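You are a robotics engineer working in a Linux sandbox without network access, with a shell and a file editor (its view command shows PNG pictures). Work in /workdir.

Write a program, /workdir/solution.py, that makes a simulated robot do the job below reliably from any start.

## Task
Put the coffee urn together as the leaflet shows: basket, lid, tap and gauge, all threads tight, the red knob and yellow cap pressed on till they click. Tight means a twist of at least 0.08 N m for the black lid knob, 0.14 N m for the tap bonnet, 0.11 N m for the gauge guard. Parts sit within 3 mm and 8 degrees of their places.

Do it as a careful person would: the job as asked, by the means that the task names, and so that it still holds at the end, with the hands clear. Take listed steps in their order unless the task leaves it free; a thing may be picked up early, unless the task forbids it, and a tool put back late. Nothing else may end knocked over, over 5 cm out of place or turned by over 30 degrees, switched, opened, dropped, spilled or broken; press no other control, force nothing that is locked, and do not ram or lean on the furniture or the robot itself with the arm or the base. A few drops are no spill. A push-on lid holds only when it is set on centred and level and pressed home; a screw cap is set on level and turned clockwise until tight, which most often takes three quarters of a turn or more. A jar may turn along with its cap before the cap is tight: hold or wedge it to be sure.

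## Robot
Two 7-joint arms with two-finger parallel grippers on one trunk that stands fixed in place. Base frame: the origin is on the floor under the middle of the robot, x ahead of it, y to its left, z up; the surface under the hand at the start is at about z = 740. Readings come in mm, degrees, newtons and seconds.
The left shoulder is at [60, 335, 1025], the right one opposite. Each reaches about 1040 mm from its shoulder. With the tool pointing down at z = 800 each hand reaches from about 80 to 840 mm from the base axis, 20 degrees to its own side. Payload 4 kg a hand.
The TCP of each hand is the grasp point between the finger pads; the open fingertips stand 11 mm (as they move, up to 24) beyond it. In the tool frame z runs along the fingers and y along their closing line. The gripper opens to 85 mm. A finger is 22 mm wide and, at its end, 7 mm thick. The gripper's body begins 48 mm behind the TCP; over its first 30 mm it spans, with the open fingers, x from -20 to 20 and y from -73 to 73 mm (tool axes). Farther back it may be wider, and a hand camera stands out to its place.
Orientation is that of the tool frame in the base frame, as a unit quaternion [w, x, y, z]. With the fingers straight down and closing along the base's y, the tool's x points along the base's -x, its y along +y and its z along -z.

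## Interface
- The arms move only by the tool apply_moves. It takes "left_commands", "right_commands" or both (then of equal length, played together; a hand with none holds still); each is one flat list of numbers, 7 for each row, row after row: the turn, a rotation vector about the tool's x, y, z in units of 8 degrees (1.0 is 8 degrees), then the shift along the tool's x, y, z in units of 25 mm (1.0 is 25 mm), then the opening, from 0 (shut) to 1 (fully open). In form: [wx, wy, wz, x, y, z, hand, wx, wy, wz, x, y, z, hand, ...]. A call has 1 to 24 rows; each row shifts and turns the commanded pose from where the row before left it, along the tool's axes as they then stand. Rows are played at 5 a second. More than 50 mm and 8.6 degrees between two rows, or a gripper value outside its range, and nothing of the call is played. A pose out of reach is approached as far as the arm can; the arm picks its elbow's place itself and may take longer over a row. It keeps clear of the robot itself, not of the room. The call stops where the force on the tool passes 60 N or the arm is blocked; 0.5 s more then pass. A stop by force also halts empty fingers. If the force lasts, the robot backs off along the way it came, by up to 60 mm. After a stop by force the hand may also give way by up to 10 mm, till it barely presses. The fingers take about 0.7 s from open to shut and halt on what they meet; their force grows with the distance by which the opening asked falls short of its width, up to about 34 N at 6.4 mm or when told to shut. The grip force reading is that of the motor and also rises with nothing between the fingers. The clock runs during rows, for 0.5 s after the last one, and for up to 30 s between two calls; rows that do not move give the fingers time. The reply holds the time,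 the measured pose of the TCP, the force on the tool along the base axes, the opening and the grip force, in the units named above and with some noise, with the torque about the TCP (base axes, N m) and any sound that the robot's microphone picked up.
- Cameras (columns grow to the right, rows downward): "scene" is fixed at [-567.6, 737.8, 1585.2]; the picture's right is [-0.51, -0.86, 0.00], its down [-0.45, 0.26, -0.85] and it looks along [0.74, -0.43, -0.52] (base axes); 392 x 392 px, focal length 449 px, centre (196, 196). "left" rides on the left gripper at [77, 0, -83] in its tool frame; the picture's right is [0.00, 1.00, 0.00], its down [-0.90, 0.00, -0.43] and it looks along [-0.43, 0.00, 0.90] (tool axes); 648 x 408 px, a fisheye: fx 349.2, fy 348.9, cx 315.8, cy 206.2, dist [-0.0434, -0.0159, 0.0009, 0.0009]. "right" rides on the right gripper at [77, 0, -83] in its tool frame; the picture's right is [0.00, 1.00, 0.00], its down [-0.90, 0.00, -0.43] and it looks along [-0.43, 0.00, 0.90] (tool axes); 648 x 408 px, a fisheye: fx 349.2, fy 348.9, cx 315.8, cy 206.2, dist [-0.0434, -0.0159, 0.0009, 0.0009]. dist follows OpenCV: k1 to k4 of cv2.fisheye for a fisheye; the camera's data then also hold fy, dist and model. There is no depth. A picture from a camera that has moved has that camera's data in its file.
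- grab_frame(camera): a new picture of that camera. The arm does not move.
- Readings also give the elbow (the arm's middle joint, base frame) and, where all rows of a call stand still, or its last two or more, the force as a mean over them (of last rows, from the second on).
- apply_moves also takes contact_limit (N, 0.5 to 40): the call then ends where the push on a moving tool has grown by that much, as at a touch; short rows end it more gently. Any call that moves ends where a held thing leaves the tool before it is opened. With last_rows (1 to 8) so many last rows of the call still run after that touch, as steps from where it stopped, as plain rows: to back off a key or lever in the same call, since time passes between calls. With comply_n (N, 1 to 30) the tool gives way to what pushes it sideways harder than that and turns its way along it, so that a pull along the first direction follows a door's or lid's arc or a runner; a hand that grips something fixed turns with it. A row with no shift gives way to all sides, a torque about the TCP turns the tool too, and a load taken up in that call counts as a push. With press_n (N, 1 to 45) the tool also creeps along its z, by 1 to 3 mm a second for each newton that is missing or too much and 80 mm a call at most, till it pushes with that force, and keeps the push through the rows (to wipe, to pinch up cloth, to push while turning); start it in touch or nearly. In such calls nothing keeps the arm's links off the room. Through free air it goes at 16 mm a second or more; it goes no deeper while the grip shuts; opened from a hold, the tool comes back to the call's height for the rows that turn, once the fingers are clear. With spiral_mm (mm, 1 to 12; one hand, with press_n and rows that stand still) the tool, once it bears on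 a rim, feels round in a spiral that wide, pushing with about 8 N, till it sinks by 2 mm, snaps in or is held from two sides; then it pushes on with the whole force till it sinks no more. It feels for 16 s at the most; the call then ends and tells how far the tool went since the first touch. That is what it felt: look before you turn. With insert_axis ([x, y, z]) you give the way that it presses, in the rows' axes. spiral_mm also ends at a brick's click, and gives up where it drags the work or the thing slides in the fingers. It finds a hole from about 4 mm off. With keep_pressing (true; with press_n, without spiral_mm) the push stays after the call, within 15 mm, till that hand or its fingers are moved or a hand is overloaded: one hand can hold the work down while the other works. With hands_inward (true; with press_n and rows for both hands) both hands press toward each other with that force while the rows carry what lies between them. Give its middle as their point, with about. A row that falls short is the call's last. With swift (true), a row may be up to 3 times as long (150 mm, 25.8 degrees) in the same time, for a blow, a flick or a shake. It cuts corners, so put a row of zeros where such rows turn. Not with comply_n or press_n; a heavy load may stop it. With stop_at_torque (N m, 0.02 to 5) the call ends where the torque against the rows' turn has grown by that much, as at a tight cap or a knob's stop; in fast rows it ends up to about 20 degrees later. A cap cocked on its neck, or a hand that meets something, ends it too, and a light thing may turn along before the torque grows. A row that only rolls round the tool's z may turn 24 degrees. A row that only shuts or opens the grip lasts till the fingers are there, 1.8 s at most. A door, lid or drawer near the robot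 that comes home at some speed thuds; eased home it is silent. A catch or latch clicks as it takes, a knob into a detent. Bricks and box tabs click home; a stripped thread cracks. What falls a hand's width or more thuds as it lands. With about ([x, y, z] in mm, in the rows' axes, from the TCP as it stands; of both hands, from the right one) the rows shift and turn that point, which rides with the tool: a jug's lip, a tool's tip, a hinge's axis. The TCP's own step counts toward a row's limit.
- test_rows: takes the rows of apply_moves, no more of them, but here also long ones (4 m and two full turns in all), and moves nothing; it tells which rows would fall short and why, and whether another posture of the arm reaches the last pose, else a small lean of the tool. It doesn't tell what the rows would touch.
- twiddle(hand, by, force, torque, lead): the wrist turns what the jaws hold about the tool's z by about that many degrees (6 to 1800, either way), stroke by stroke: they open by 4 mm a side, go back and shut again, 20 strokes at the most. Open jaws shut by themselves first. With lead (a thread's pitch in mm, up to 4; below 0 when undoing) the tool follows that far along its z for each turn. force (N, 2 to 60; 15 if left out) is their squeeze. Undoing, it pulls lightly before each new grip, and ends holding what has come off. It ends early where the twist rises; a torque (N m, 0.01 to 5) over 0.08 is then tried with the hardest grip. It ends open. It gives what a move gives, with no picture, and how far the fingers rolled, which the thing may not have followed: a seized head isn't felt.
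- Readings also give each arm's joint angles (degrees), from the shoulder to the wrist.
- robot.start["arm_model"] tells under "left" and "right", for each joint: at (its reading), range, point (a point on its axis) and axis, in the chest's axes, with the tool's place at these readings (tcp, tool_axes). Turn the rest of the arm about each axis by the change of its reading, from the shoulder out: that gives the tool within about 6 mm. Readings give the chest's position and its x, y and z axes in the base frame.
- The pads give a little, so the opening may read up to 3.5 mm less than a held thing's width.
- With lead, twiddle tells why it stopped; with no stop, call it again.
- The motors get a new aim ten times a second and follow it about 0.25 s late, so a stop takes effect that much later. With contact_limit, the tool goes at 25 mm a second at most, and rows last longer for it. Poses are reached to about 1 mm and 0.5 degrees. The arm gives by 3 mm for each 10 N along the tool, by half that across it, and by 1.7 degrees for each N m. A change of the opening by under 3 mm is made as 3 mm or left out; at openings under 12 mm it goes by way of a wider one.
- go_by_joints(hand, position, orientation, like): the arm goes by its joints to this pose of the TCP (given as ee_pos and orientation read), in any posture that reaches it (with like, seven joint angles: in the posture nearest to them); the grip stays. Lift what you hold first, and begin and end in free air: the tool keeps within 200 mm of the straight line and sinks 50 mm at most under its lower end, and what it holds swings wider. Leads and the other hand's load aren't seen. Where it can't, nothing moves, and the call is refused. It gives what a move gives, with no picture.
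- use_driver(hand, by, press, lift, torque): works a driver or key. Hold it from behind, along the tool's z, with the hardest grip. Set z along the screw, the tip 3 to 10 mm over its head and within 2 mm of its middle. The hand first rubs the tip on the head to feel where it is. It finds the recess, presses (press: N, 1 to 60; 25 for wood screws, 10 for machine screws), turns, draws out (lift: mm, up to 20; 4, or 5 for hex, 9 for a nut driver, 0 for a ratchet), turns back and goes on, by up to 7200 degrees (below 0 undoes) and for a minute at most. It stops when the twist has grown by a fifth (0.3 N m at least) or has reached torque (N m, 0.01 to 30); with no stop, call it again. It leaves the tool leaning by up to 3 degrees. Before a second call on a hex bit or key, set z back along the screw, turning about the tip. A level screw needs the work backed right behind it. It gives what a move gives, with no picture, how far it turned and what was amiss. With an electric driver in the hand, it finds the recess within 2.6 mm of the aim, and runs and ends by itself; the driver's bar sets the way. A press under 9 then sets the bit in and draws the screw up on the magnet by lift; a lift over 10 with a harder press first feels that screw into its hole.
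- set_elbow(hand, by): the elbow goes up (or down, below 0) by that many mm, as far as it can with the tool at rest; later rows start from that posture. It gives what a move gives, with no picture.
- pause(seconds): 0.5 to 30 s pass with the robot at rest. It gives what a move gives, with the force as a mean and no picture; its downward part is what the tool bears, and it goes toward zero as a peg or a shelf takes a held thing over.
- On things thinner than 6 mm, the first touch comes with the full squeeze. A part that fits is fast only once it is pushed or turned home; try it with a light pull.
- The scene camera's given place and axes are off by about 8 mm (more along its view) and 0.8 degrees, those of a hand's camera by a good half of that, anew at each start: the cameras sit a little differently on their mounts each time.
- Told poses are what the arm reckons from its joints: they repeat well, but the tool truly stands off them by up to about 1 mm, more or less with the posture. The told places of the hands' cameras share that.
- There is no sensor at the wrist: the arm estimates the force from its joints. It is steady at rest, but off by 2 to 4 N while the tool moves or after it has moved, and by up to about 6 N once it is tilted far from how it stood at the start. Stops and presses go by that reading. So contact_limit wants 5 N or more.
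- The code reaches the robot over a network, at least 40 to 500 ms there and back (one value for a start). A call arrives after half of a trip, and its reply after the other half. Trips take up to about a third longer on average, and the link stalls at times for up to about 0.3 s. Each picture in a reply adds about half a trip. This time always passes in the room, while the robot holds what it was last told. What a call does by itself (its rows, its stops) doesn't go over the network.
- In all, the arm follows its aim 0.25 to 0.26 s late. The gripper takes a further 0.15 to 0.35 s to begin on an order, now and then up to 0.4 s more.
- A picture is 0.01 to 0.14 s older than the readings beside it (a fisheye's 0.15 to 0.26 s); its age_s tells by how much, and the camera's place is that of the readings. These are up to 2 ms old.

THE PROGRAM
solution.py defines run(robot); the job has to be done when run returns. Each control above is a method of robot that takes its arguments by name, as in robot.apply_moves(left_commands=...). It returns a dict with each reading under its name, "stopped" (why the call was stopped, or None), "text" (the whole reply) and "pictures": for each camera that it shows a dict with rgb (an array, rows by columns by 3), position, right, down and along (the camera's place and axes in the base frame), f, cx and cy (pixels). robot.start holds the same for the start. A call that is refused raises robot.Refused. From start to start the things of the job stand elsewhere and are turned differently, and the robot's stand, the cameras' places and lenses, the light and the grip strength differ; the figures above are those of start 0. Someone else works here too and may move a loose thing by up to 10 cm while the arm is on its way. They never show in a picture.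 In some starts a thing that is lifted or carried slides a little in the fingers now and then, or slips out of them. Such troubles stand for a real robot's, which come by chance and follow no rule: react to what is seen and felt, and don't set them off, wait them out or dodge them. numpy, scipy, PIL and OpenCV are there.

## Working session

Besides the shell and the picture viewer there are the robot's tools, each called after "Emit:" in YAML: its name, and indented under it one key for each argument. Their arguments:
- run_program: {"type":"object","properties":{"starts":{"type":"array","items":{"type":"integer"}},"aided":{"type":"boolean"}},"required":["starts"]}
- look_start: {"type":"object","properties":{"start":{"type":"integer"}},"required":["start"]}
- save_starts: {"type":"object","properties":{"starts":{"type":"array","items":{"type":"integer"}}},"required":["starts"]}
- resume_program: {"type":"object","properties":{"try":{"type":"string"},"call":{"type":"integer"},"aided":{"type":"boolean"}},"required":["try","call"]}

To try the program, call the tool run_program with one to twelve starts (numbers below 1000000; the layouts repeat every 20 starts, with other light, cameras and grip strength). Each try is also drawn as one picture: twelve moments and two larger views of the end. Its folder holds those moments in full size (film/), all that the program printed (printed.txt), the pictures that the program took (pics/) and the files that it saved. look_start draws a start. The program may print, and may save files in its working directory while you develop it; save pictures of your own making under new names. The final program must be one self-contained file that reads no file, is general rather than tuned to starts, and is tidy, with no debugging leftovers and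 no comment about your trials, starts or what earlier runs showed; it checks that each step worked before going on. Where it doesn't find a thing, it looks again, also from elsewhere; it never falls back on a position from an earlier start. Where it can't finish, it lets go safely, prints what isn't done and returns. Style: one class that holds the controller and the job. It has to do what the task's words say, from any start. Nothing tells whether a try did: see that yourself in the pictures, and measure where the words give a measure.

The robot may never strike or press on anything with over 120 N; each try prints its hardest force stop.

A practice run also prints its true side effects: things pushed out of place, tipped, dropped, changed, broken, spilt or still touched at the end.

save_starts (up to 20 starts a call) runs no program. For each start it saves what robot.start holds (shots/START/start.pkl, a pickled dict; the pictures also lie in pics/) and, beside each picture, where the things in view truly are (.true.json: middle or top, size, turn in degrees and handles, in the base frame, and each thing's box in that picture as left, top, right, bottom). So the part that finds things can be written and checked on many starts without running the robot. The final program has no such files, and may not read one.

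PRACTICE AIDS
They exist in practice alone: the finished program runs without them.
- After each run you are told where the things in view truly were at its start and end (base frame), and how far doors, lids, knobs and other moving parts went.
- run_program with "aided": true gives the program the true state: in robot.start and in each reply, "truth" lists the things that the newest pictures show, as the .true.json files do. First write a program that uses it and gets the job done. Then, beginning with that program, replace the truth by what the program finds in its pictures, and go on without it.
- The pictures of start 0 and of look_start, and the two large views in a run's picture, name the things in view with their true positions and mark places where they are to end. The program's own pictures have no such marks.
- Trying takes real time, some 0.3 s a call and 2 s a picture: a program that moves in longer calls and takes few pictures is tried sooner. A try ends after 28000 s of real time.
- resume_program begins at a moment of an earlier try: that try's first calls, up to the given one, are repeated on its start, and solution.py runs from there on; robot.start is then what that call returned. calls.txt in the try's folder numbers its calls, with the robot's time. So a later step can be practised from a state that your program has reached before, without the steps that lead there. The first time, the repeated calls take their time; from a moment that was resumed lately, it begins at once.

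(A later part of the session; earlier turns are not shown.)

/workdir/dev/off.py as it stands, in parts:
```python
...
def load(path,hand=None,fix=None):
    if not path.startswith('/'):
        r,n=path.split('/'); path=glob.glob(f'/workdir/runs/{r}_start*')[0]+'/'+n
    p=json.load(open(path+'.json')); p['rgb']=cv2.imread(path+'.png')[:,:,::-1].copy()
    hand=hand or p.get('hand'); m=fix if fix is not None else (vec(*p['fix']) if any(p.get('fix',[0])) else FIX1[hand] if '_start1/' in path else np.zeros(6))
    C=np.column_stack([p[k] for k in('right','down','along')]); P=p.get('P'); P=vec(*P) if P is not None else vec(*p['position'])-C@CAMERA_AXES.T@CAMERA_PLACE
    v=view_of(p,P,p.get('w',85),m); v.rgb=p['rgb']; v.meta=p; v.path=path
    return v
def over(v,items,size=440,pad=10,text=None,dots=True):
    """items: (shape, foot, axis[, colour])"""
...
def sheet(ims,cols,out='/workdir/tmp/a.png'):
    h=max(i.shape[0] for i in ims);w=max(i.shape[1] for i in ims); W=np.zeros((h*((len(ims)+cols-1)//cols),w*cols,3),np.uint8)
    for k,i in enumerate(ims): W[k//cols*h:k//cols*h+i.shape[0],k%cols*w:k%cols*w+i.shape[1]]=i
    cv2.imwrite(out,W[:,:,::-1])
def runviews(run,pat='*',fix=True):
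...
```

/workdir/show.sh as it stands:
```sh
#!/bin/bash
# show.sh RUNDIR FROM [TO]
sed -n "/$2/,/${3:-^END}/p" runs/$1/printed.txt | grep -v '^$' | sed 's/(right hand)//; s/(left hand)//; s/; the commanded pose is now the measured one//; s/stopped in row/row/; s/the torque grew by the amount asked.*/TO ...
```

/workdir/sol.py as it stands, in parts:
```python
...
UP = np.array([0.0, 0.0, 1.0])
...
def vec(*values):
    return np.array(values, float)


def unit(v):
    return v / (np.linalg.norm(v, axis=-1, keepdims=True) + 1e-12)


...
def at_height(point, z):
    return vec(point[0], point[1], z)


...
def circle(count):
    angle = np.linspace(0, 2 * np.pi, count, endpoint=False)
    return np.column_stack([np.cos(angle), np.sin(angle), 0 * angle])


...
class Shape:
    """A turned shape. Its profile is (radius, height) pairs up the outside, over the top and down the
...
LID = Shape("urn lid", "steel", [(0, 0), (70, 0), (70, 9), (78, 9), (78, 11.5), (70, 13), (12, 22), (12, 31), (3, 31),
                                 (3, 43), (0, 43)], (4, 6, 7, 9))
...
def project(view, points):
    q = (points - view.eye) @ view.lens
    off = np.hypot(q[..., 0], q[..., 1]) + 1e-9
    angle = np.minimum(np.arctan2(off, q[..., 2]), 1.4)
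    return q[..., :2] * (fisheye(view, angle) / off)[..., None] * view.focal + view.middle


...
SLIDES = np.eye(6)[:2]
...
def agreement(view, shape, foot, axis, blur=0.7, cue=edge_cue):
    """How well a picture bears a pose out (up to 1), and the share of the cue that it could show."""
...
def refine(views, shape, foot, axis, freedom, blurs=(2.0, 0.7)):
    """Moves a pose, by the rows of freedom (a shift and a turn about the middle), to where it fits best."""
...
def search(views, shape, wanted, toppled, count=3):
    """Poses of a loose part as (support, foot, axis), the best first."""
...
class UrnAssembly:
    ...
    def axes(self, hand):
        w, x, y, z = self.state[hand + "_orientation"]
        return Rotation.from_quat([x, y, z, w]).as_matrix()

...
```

```bash
cd /workdir; for d in runs/03[0-7]_start*; do x=$(grep 'lower gauge guard' $d/printed.txt | sed 's/.*guard \[\([^]]*\)\].*/\1/' | awk '{printf "%s ", $3}'); a=$(grep 'aim gauge guard' $d/printed.txt | head -1 | sed 's/.*\] \[//'); [ -n "$x" ] && echo "$(basename $d) [$a  : $x"; done; echo; W=190 ./show.sh 037_start103 '^== gauge guard' | sed -n '36,70p'
```

```text
030_start60 [ 0.15  0.33 22.  ]  : 0.51 
030_start61 [ 0.02  0.9  22.  ]  : 1.7 
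030_start69 [ 0.51  1.01 22.  ]  : 0.6 
030_start70 [-0.86 -0.19 22.  ]  : 1.2 
030_start76 [-1.25  0.92 22.  ]  : 0.3 
032_start82 [-0.33  1.98 22.  ]  : 3. 0.1 
032_start84 [-0.29  1.58 22.  ]  : 0.2 
032_start85 [-0.27  1.45 22.  ]  : 2.5 2.8 -0.1 
032_start87 [ 0.    1.28 22.  ]  : 0.2 
032_start89 [ 0.32 -0.   22.  ]  : 0. 
032_start91 [-0.26  0.78 22.  ]  : 0.2 
032_start93 [-0.26  2.23 22.  ]  : 0.6 
032_start97 [-0.36  0.72 22.  ]  : 0.2 
032_start98 [ 3.    3.65 22.  ]  : 2.4 0.3 
037_start100 [-0.23  0.57 22.  ]  : 0.2 
037_start103 [-1.51  1.59 22.  ]  : 45.8 45. 44.8 44.7 44.6 44. 107.1 102.9 101.9 82.2 81.2 81.2 88.7 88.21 -1.3 
037_start106 [ 0.58  1.77 22.  ]  : 114.2 113.5 112.7 112.1 111. 110.11 110.5 110.9 110.8 110.9 110.7 110.6 110.6 110.6 
037_start109 [-0.86  1.6  22.  ]  : 0.4 
037_start112 [-0.98  0.95 22.  ]  : 0.6 
037_start115 [ 2.96  2.97 22.  ]  : 2.5 -0.1 
037_start119 [-1.01  2.63 22.  ]  : 112.8 111.9 110.7 109.8 108.8 108.7 109.7 109.3 109.4 109.4 109.4 109.31 109.2 109.4 0.7 

 aim gauge guard gauge tube 0.22 [525.34 -67.34 821. ] [-0.21 -6.71 22. ]
gauge guard: the gauge tube is not where it was; trying again
 rim [493.55 50.04 946. ] 0.27
 sides -31.0 [(np.float64(0.19), np.float64(-28.0)), (np.float64(-0.05), np.float64(150.0))]
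 true urn (array([497.69, 48.5 , 847. ]), -30.0)
 grip gauge guard 0.4 0.38 [0. 0. 0.] 0.0
 aim gauge guard gauge tube 0.2 [524.61 -65.1 821. ] [ 1.04 -3.09 22. ]
 grip gauge guard 0.4 0.39 [0. 0. 0.] 0.0
 aim gauge guard gauge tube 0.28 [524.29 -64.3 821. ] [ 0.71 -2.29 22. ]
 true guide [524.0, -66.0, 883.0] z[821.0, 945.0] inhand [522.0, -57.0, 1092.0] tilt 0 z[1026.0, 1158.0]
 lower gauge guard [ 0.35 0.59 107.1 ] t=1006.8 r [ 524.5 -64.7 1072.4] hd -75.3 F [ 0.2 -1.7 -1. ] Tz 0.24 w 20.9 40.4 row 6 : TOUCH
 lower gauge guard [ -0.03 -0.46 102.9 ] t=1009.5 r [ 523.8 -64.8 1068.2] hd -74.8 F [-0.9 -1.5 0.3] Tz 0.16 w 20.9 40.7 row 5 : TOUCH
 lower gauge guard [ 1.68 -1.27 101.9 ] t=1011.9 r [ 526.4 -64.9 1067.2] hd -74.8 F [ 0.6 -1.3 -2. ] Tz 0.13 w 20.9 41.1 row 4 : TOUCH
 lower gauge guard [-0.96 2.16 82.2 ] t=1015.3 r [ 523.4 -63.3 1047.5] hd -75.3 F [ 0.3 -0.1 0.9] Tz 0.22 w 20.9 41.1 row 9 : TOUCH
 lower gauge guard [-0.59 -1.63 81.2 ] t=1017.8 r [ 523.8 -65.7 1046.5] hd -74.8 F [ 0.2 -1.5 -0.5] Tz 0.17 w 20.9 40.8 row 4 : TOUCH
 lower gauge guard [-0.78 -1.63 81.2 ] t=1020.1 r [ 523.6 -65.7 1046.5] hd -75.3 F [ 0. -1.5 -0.5] Tz 0.14 w 20.9 41.2 row 4 : TOUCH
 TRUE MOVED gauge tube [524. -66. 883.] -> [530.0, -81.0, 969.0] tilt 24 z[908.0, 1029.0] t 1023.3
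 TRUE INHAND gauge guard [23.37 0.9 -7.6 ] tilt 27 t 1023.3
 grip gauge guard 0.01 0.14 [-20.9 0. -1. ] -9.99999999994241
 aim gauge guard gauge tube 0.52 [526.66 -61.91 821. ] [ 3.09 0.1 22. ]
 true guide [530.0, -81.0, 969.0] tilt 24 z[908.0, 1029.0] inhand [527.0, -74.0, 1073.0] tilt 27 z[1008.0, 1138.0]
 lower gauge guard [ 0.43 -0.14 88.7 ] t=1028.8 r [ 526.7 -61.1 1054. ] hd -74.7 F [-0.3 -1.2 -0.9] Tz 0.18 w 20.9 40.8 row 12 : TOUCH
 lower gauge guard [-1.05 1.29 88.21] t=1031.2 r [ 526.3 -61.9 1053.5] hd -75.3 F [ 0.8 -0.8 0.5] Tz 0.19 w 20.9 40.7 row 4 : TOUCH
 lower gauge guard [ 2.39 -0.21 -1.3 ] t=1037.6 r [529.1 -61.5 964. ] hd -74.8 F [ 0.4 -1.5 0.2] Tz 0.31 w 20.9 40.9 
gauge guard: the gauge guard is not on its thread; trying again
 ELBOW raised right 1053.9
 TRUE MOVED gauge tube [530. -81. 969.] -> [534.0, -125.0, 755.0] tilt 82 z[737.0, 773.0] t 1060.8
 seat gauge guard 0.11 0.28 [-4.28 -4.91 25.25] False
 seat gauge guard 0.21 0.28 [ 0.83 -7.68 22.5 ] False
 NOT SEATED gauge guard [497.0, -169.0, 761.0] tilt 89 z[740.0, 782.0] want 821.5
 confirm []
 survey gauge cap [0.65, 0.0, 0.0, 0.0]
 survey gauge guard [0.4, 0.21, 0.21, 0.15]
 confirm [0.62, -0.01, -0.08]
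 found 0.48 [ 498.34 -168.71 757.85] [-0.42 0.91 -0.03] true [497.0, -169.0, 761.0] tilt 89 z[740.0, 782.0]
```

```bash
cd /workdir; PYTHONPATH=dev:$PYTHONPATH python3 - <<'E'
from off import *
ims=[]
vs=runviews('037_start103','*aim_gauge_guard')[:3]+runviews('037_start100','*aim_gauge_guard')[:1]
for v in vs:
    im=cv2.resize(v.rgb[100:400,180:460],None,fx=1.7,fy=1.7,interpolation=cv2.INTER_CUBIC); cv2.putText(im,v.path[-36:],(3,14),0,.45,(255,255,0),1,cv2.LINE_AA); ims.append(im)
for s in (103,118):
  for v in runviews(f'037_start{s}','*_gauge_guard')[0:3:2]:
    t=[t for t in v.meta['truth'] if t['name']=='gauge guard'][0]
    ims.append(over(v,[(LID,vec(*t['centre'])-20*UP,UP)],size=476,pad=-20,dots=False,text=v.path[-36:]))
sheet(ims,4)
E
```

```text
(no output)
```

View /workdir/tmp/a.png

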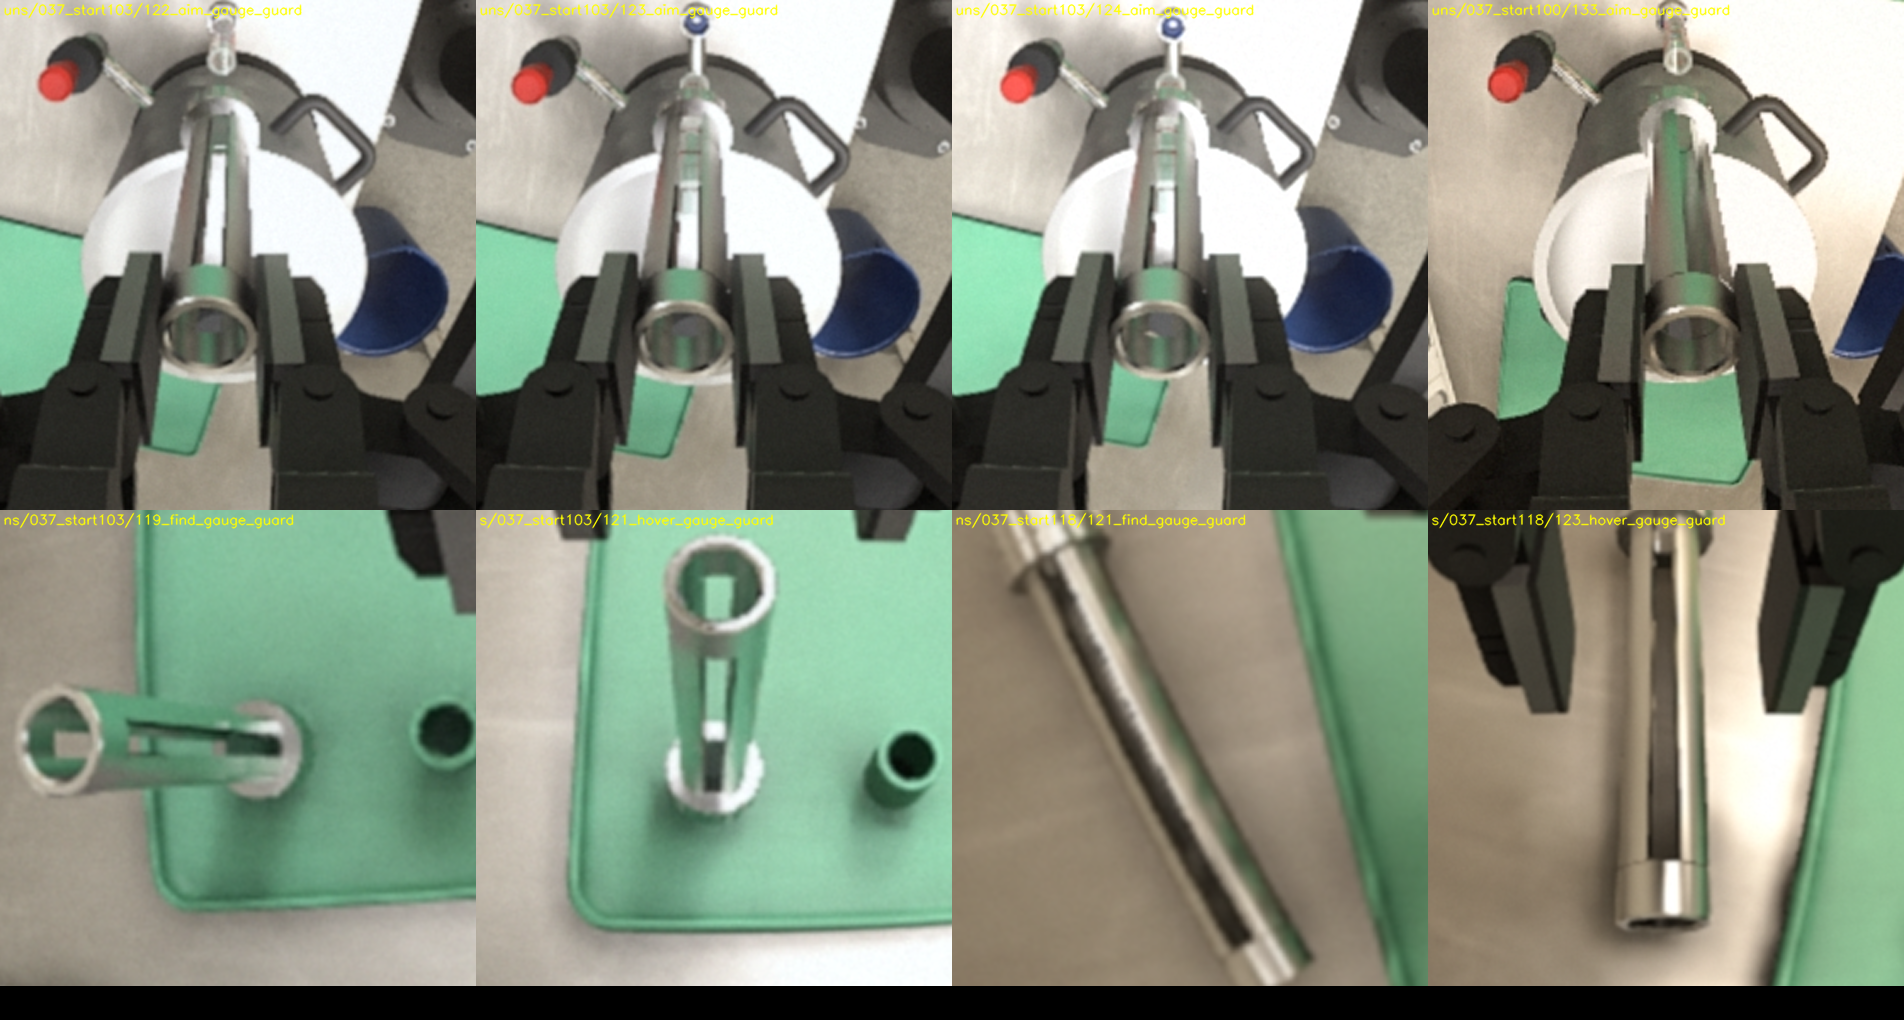

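```bash
cd /workdir; PYTHONPATH=dev:$PYTHONPATH python3 - <<'E'
from off import *
import re
N=lambda s:vec(*[float(x) for x in s.replace(',',' ').split()])
rows=[]
for d in sorted(glob.glob('runs/03[0-7]_start*')):
    fs=sorted(glob.glob(d+'/*_aim_gauge_guard.json'))
    if not fs: continue
    run=os.path.basename(d)
    if run in('037_start106','037_start115','037_start119','032_start98'): continue
    v=load(os.path.abspath(fs[0][:-5]))
    T={t['name']:t for t in v.meta['truth']}
    txt=open(d+'/printed.txt').read()
    a=txt.index('aim gauge guard')
    held=N(re.findall(r'held \[([^\]]*)\]',txt[:a])[-1])
    s1=N(re.findall(r'aim gauge seal gauge socket [\d.]+ \[([^\]]*)\]',txt[:a])[-1])
    s2=N(re.findall(r'aim gauge tube gauge socket [\d.]+ \[([^\]]*)\]',txt[:a])[-1])
    m=re.findall(r'seat gauge tube [^\[]*\[([^\]]*)\]',txt[:a])
    s3=s2+N(m[-1]) if m else s2*np.nan
    s4=N(re.search(r'aim gauge guard gauge tube [\d.]+ \[([^\]]*)\]',txt).group(1))
    out=unit(at_height(v.axes[:,0],0)); side=np.cross(UP,out)
    foot=v.place+v.axes@held
    eg=vec(*T['gauge guard']['centre'])-foot
    gl=vec(*T['gauge tube']['centre'])
    fin=re.findall(r'SEATED gauge guard \[([^\]]*)\]',txt); fin=N(fin[-1]) if fin and run!='037_start103' else gl*np.nan
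    r=[eg@out,eg@side]+[(eg-(gl-s))@u for s in (s1,s2,s3,s4) for u in(out,side)]+[(eg-(fin-s))@u for s in (s1,s2) for u in (out,side)]
    print(run,np.round(r,1),T['gauge guard']['tilt'],T['gauge tube']['tilt']); rows.append(r)
print(np.nanmean(rows,0)); print(np.nanstd(rows,0))
E
echo; for d in runs/0[23][0-9]_start*; do awk -v d=$(basename $d) '/lifted t=/{split($2,a,"="); t0=a[2]} /^==/{part=$2" "$3} /left the tool/ && /STOP/ {s=$0} /HEARD thud/{printf "%s %s dt=%.1f %s\n", d, part, $4-t0, s; s=""}' $d/printed.txt; done | sed 's/ *STOP//; s/: the held thing left the tool//' | cut -c1-110
```

```text
037_start103 gauge guard dt=31.3 
037_start109 urn lid dt=2.1 stopped in row 7 (left hand); the commanded pose is now the measured one 456.6 w 0
037_start110 urn lid dt=4.5 stopped in row 18 (left hand); the commanded pose is now the measured one 453.1 w 
037_start110 urn lid dt=5.4 
037_start118 gauge guard dt=2.1 stopped in row 7 (right hand); the commanded pose is now the measured one 1296Traceback (most recent call last):
  File "<stdin>", line 18, in <module>
ValueError: operands could not be broadcast together with shapes (3,) (2,) 
```

```bash
cd /workdir; PYTHONPATH=dev:$PYTHONPATH python3 - <<'E'
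from off import *
import re
N=lambda s:vec(*([float(x) for x in s.replace(',',' ').split()]+[0])[:3])
rows=[]
for d in sorted(glob.glob('runs/03[0-7]_start*')):
    fs=sorted(glob.glob(d+'/*_aim_gauge_guard.json'))
    if not fs: continue
    run=os.path.basename(d)
    if run in('037_start106','037_start115','037_start119','032_start98'): continue
    v=load(os.path.abspath(fs[0][:-5]))
    T={t['name']:t for t in v.meta['truth']}
    txt=open(d+'/printed.txt').read()
    a=txt.index('aim gauge guard')
    held=N(re.findall(r'held \[([^\]]*)\]',txt[:a])[-1])
    s1=N(re.findall(r'aim gauge seal gauge socket [\d.]+ \[([^\]]*)\]',txt[:a])[-1])
    s2=N(re.findall(r'aim gauge tube gauge socket [\d.]+ \[([^\]]*)\]',txt[:a])[-1])
    m=re.findall(r'seat gauge tube [^\[]*\[([^\]]*)\]',txt[:a])
    s3=s2+N(m[-1]) if m else s2*np.nan
    s4=N(re.search(r'aim gauge guard gauge tube [\d.]+ \[([^\]]*)\]',txt).group(1))
    out=unit(at_height(v.axes[:,0],0)); side=np.cross(UP,out)
    foot=v.place+v.axes@held
    eg=vec(*T['gauge guard']['centre'])-foot
    gl=vec(*T['gauge tube']['centre'])
    fin=re.findall(r'SEATED gauge guard \[([^\]]*)\]',txt); fin=N(fin[-1]) if fin and run!='037_start103' else gl*np.nan
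    r=[eg@out,eg@side]+[(eg-(gl-s))@u for s in (s1,s2,s3,s4) for u in(out,side)]+[(eg-(fin-s))@u for s in (s1,s2) for u in (out,side)]
    print(run,np.round(r,1),T['gauge guard']['tilt'],T['gauge tube']['tilt']); rows.append(r)
print(np.nanmean(rows,0)); print(np.nanstd(rows,0))
E
echo; for d in runs/0[23][0-9]_start*; do awk -v d=$(basename $d) '/lifted t=/{split($2,a,"="); t0=a[2]} /^==/{part=$2" "$3} /left the tool/ && /STOP/ {printf "%s %s dt=%.1f row %s w %s %s\n", d, part, $(NF-3)-t0, $5, $(NF-1), $NF}' $d/printed.txt; done | cut -c1-110
```

```text
030_start60 [-1.1  1.  -2.2  1.9 -1.8  2.  -2.1  2.8 -2.1  2.2 -4.6  0.3 -4.1  0.4] 0 0
030_start61 [ 0.6 -0.7 -0.5  0.2 -0.1  0.2 -0.4  1.  -1.   0.4  nan  nan  nan  nan] 1 0
030_start69 [-1.1  0.1 -0.1 -0.3 -0.1 -0.5 -0.4  0.3 -1.   0.2  nan  nan  nan  nan] 0 0
030_start70 [-0.1  0.9 -0.1  2.   0.3  1.8  0.   2.7  0.3  0.9 -1.1  2.2 -0.7  2.1] 1 0
030_start76 [-0.7 -0.  -0.3  0.9  0.   0.2 -0.2  1.  -1.2 -0.8  nan  nan  nan  nan] 0 0
032_start82 [ 0.4  0.9  0.7 -0.4  1.1 -0.5  0.8 -0.4 -1.  -0.4 -0.3 -0.2  0.1 -0.3] 0 0
032_start84 [-0.2 -0.8 -0.  -0.9  0.3 -1.1 -0.3 -1.3 -1.4 -1.  -0.  -0.9  0.3 -1.1] 0 0
032_start85 [-0.5 -0.7  0.1 -0.4  0.4 -0.1 -1.   0.2 -1.  -0.  -2.1 -0.9 -1.7 -0.6] 0 0
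032_start87 [-2.  -0.4 -0.3 -0.5 -0.3 -0.4 -0.3 -0.5 -1.6 -0.2 -0.3 -0.5 -0.3 -0.4] 0 0
032_start89 [-1.3 -0.1 -1.   0.1 -1.1 -0.2 -1.   0.4 -1.   0.1 -1.   0.1 -1.1 -0.2] 0 0
032_start91 [-0.6 -0.2 -1.1  1.6 -0.6  0.3 -0.6  0.8 -1.4  0.2 -0.3  0.4  0.2 -0.9] 0 0
032_start93 [-0.9  0.   0.9 -0.4  1.  -0.3 -0.   0.2 -1.2 -0.  -0.  -0.1  0.  -0.1] 1 0
032_start97 [-1.   0.4 -1.   0.5 -0.7  0.  -0.2  0.6 -1.5 -0.1 -1.   0.5 -0.7  0. ] 0 0
037_start100 [-1.  -0.3 -1.4  0.8 -0.7  0.3 -0.7 -0.3 -1.3  0.2 -1.4  0.8 -0.7  0.3] 0 0
037_start103 [-0.1 -1.4  0.3  0.1  0.2 -0.2 -0.2 -0.6 -1.7 -1.3  nan  nan  nan  nan] 1 0
037_start109 [-1.   0.2 -0.7  0.5 -0.8 -0.  -1.   0.  -2.5 -0.4 -0.7  0.5 -0.8 -0. ] 0 0
037_start112 [-0.8  0.4  0.2  1.   0.7  0.7  0.5  0.3 -0.4 -0.1  0.2  1.   0.7  0.7] 1 0
[-0.66 -0.03 -0.39  0.39 -0.13  0.13 -0.43  0.43 -1.23 -0.01 -0.98  0.24 -0.69 -0.  ]
[0.62 0.63 0.77 0.84 0.74 0.76 0.63 1.02 0.6  0.75 1.21 0.8  1.18 0.76]

031_start66 seat cup dt=0.0 row 2 w one 580.2
031_start66 seat cup dt=0.0 row 1 w one 581.7
032_start81 urn lid dt=1.7 row 6 w 0.0 36.0
037_start100 gauge seal dt=31.5 row 2 w 38.0 8.4
037_start106 seat cup dt=154.8 row 2 w 38.1 16.4
037_start106 seat cup dt=156.6 row 1 w 38.1 16.4
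037_start109  dt=114.2 row 2 w 4.5 0.0
037_start109 urn lid dt=2.1 row 7 w 0.0 36.1
037_start109 seat cup dt=129.5 row 2 w 38.1 14.8
037_start110 water spreader dt=1.8 row 6 w 40.4 0.0
037_start110 urn lid dt=4.5 row 18 w 0.0 36.0
037_start114 mesh filter dt=39.2 row 4 w 0.0 33.3
037_start116 gauge seal dt=147.4 row 3 w 0.0 7.9
037_start118 gauge guard dt=2.1 row 7 w 38.1 0.0
037_start119 water spreader dt=1.7 row 5 w 40.0 0.0
```

```bash
cd /workdir; PYTHONPATH=dev:$PYTHONPATH python3 - <<'E'
from off import *
import re
N=lambda s:vec(*([float(x) for x in s.replace(',',' ').split()]+[0])[:3])
D=[]
for d in sorted(glob.glob('runs/03[0-7]_start*')):
    fs=sorted(glob.glob(d+'/*_aim_gauge_seal.json'))
    if not fs: continue
    v=load(os.path.abspath(fs[0][:-5])); txt=open(d+'/printed.txt').read()
    aim=N(re.search(r'aim gauge seal gauge socket [\d.]+ \[([^\]]*)\]',txt).group(1))
    D.append((v,aim))
# mean rectified picture about the estimate, outward = down
acc=[]
for v,aim in D:
    out=unit(at_height(v.axes[:,0],0)); side=np.cross(UP,out)
    a=np.arange(-20,20,.1); A,B=np.meshgrid(a,a,indexing='ij')
    P=at_height(aim,829)+A[...,None]*out+B[...,None]*side
    im=cv2.remap(v.rgb,project(v,P).astype(np.float32),None,cv2.INTER_CUBIC).astype(float)
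    acc.append(im/im.mean()*120)
def mark(im):
    im=np.clip(im,0,255).astype(np.uint8).copy()
    for r in (8,9.3,11.5):
        for p in circle(36)*r*10+200: cv2.circle(im,(int(p[0]),int(p[1])),1,(255,0,255),-1)
    return im
sheet([mark(np.mean(acc,0))]+[mark(a) for a in acc[15:22]],4)
for ro,rc,rb,dz in [(11.5,9.3,8,1.3),(11.2,9.3,8,1.3),(11,9.3,8,1.3),(10.8,9.3,8,1.3),(11,9,8,1),(11,8.7,7.7,1),(11,9,7.7,1.3),(11,9.3,7.5,1.8),(11,9,7.5,1.5),(11,8.5,7.5,1)]:
    S=Shape("s","mirror",[(0,0),(ro,0),(ro,30),(rc,30),(rb,30-dz),(rb,13),(0,13)],(1,2,3,4))
    R=[]
    for v,aim in D:
        f,_=refine([v],S,aim,UP,SLIDES,(1.5,.7)); out=unit(at_height(v.axes[:,0],0))
        R.append((agreement(v,S,f,UP)[0],(f-aim)@out))
    print(ro,rc,rb,dz,np.mean(R,0).round(3),np.std(R,0))
E
```

```text
11.5 9.3 8 1.3 [0.54 0.  ] [0.05 0.03]
11.2 9.3 8 1.3 [0.56 0.07] [0.05 0.07]
11 9.3 8 1.3 [0.58 0.09] [0.05 0.09]
10.8 9.3 8 1.3 [0.58 0.14] [0.05 0.14]
11 9 8 1 [0.57 0.17] [0.06 0.1 ]
11 8.7 7.7 1 [0.56 0.2 ] [0.05 0.17]
11 9 7.7 1.3 [0.57 0.06] [0.05 0.16]
11 9.3 7.5 1.8 [ 0.55 -0.02] [0.05 0.16]
11 9 7.5 1.5 [0.55 0.03] [0.05 0.15]
11 8.5 7.5 1 [0.54 0.3 ] [0.05 0.22]
```

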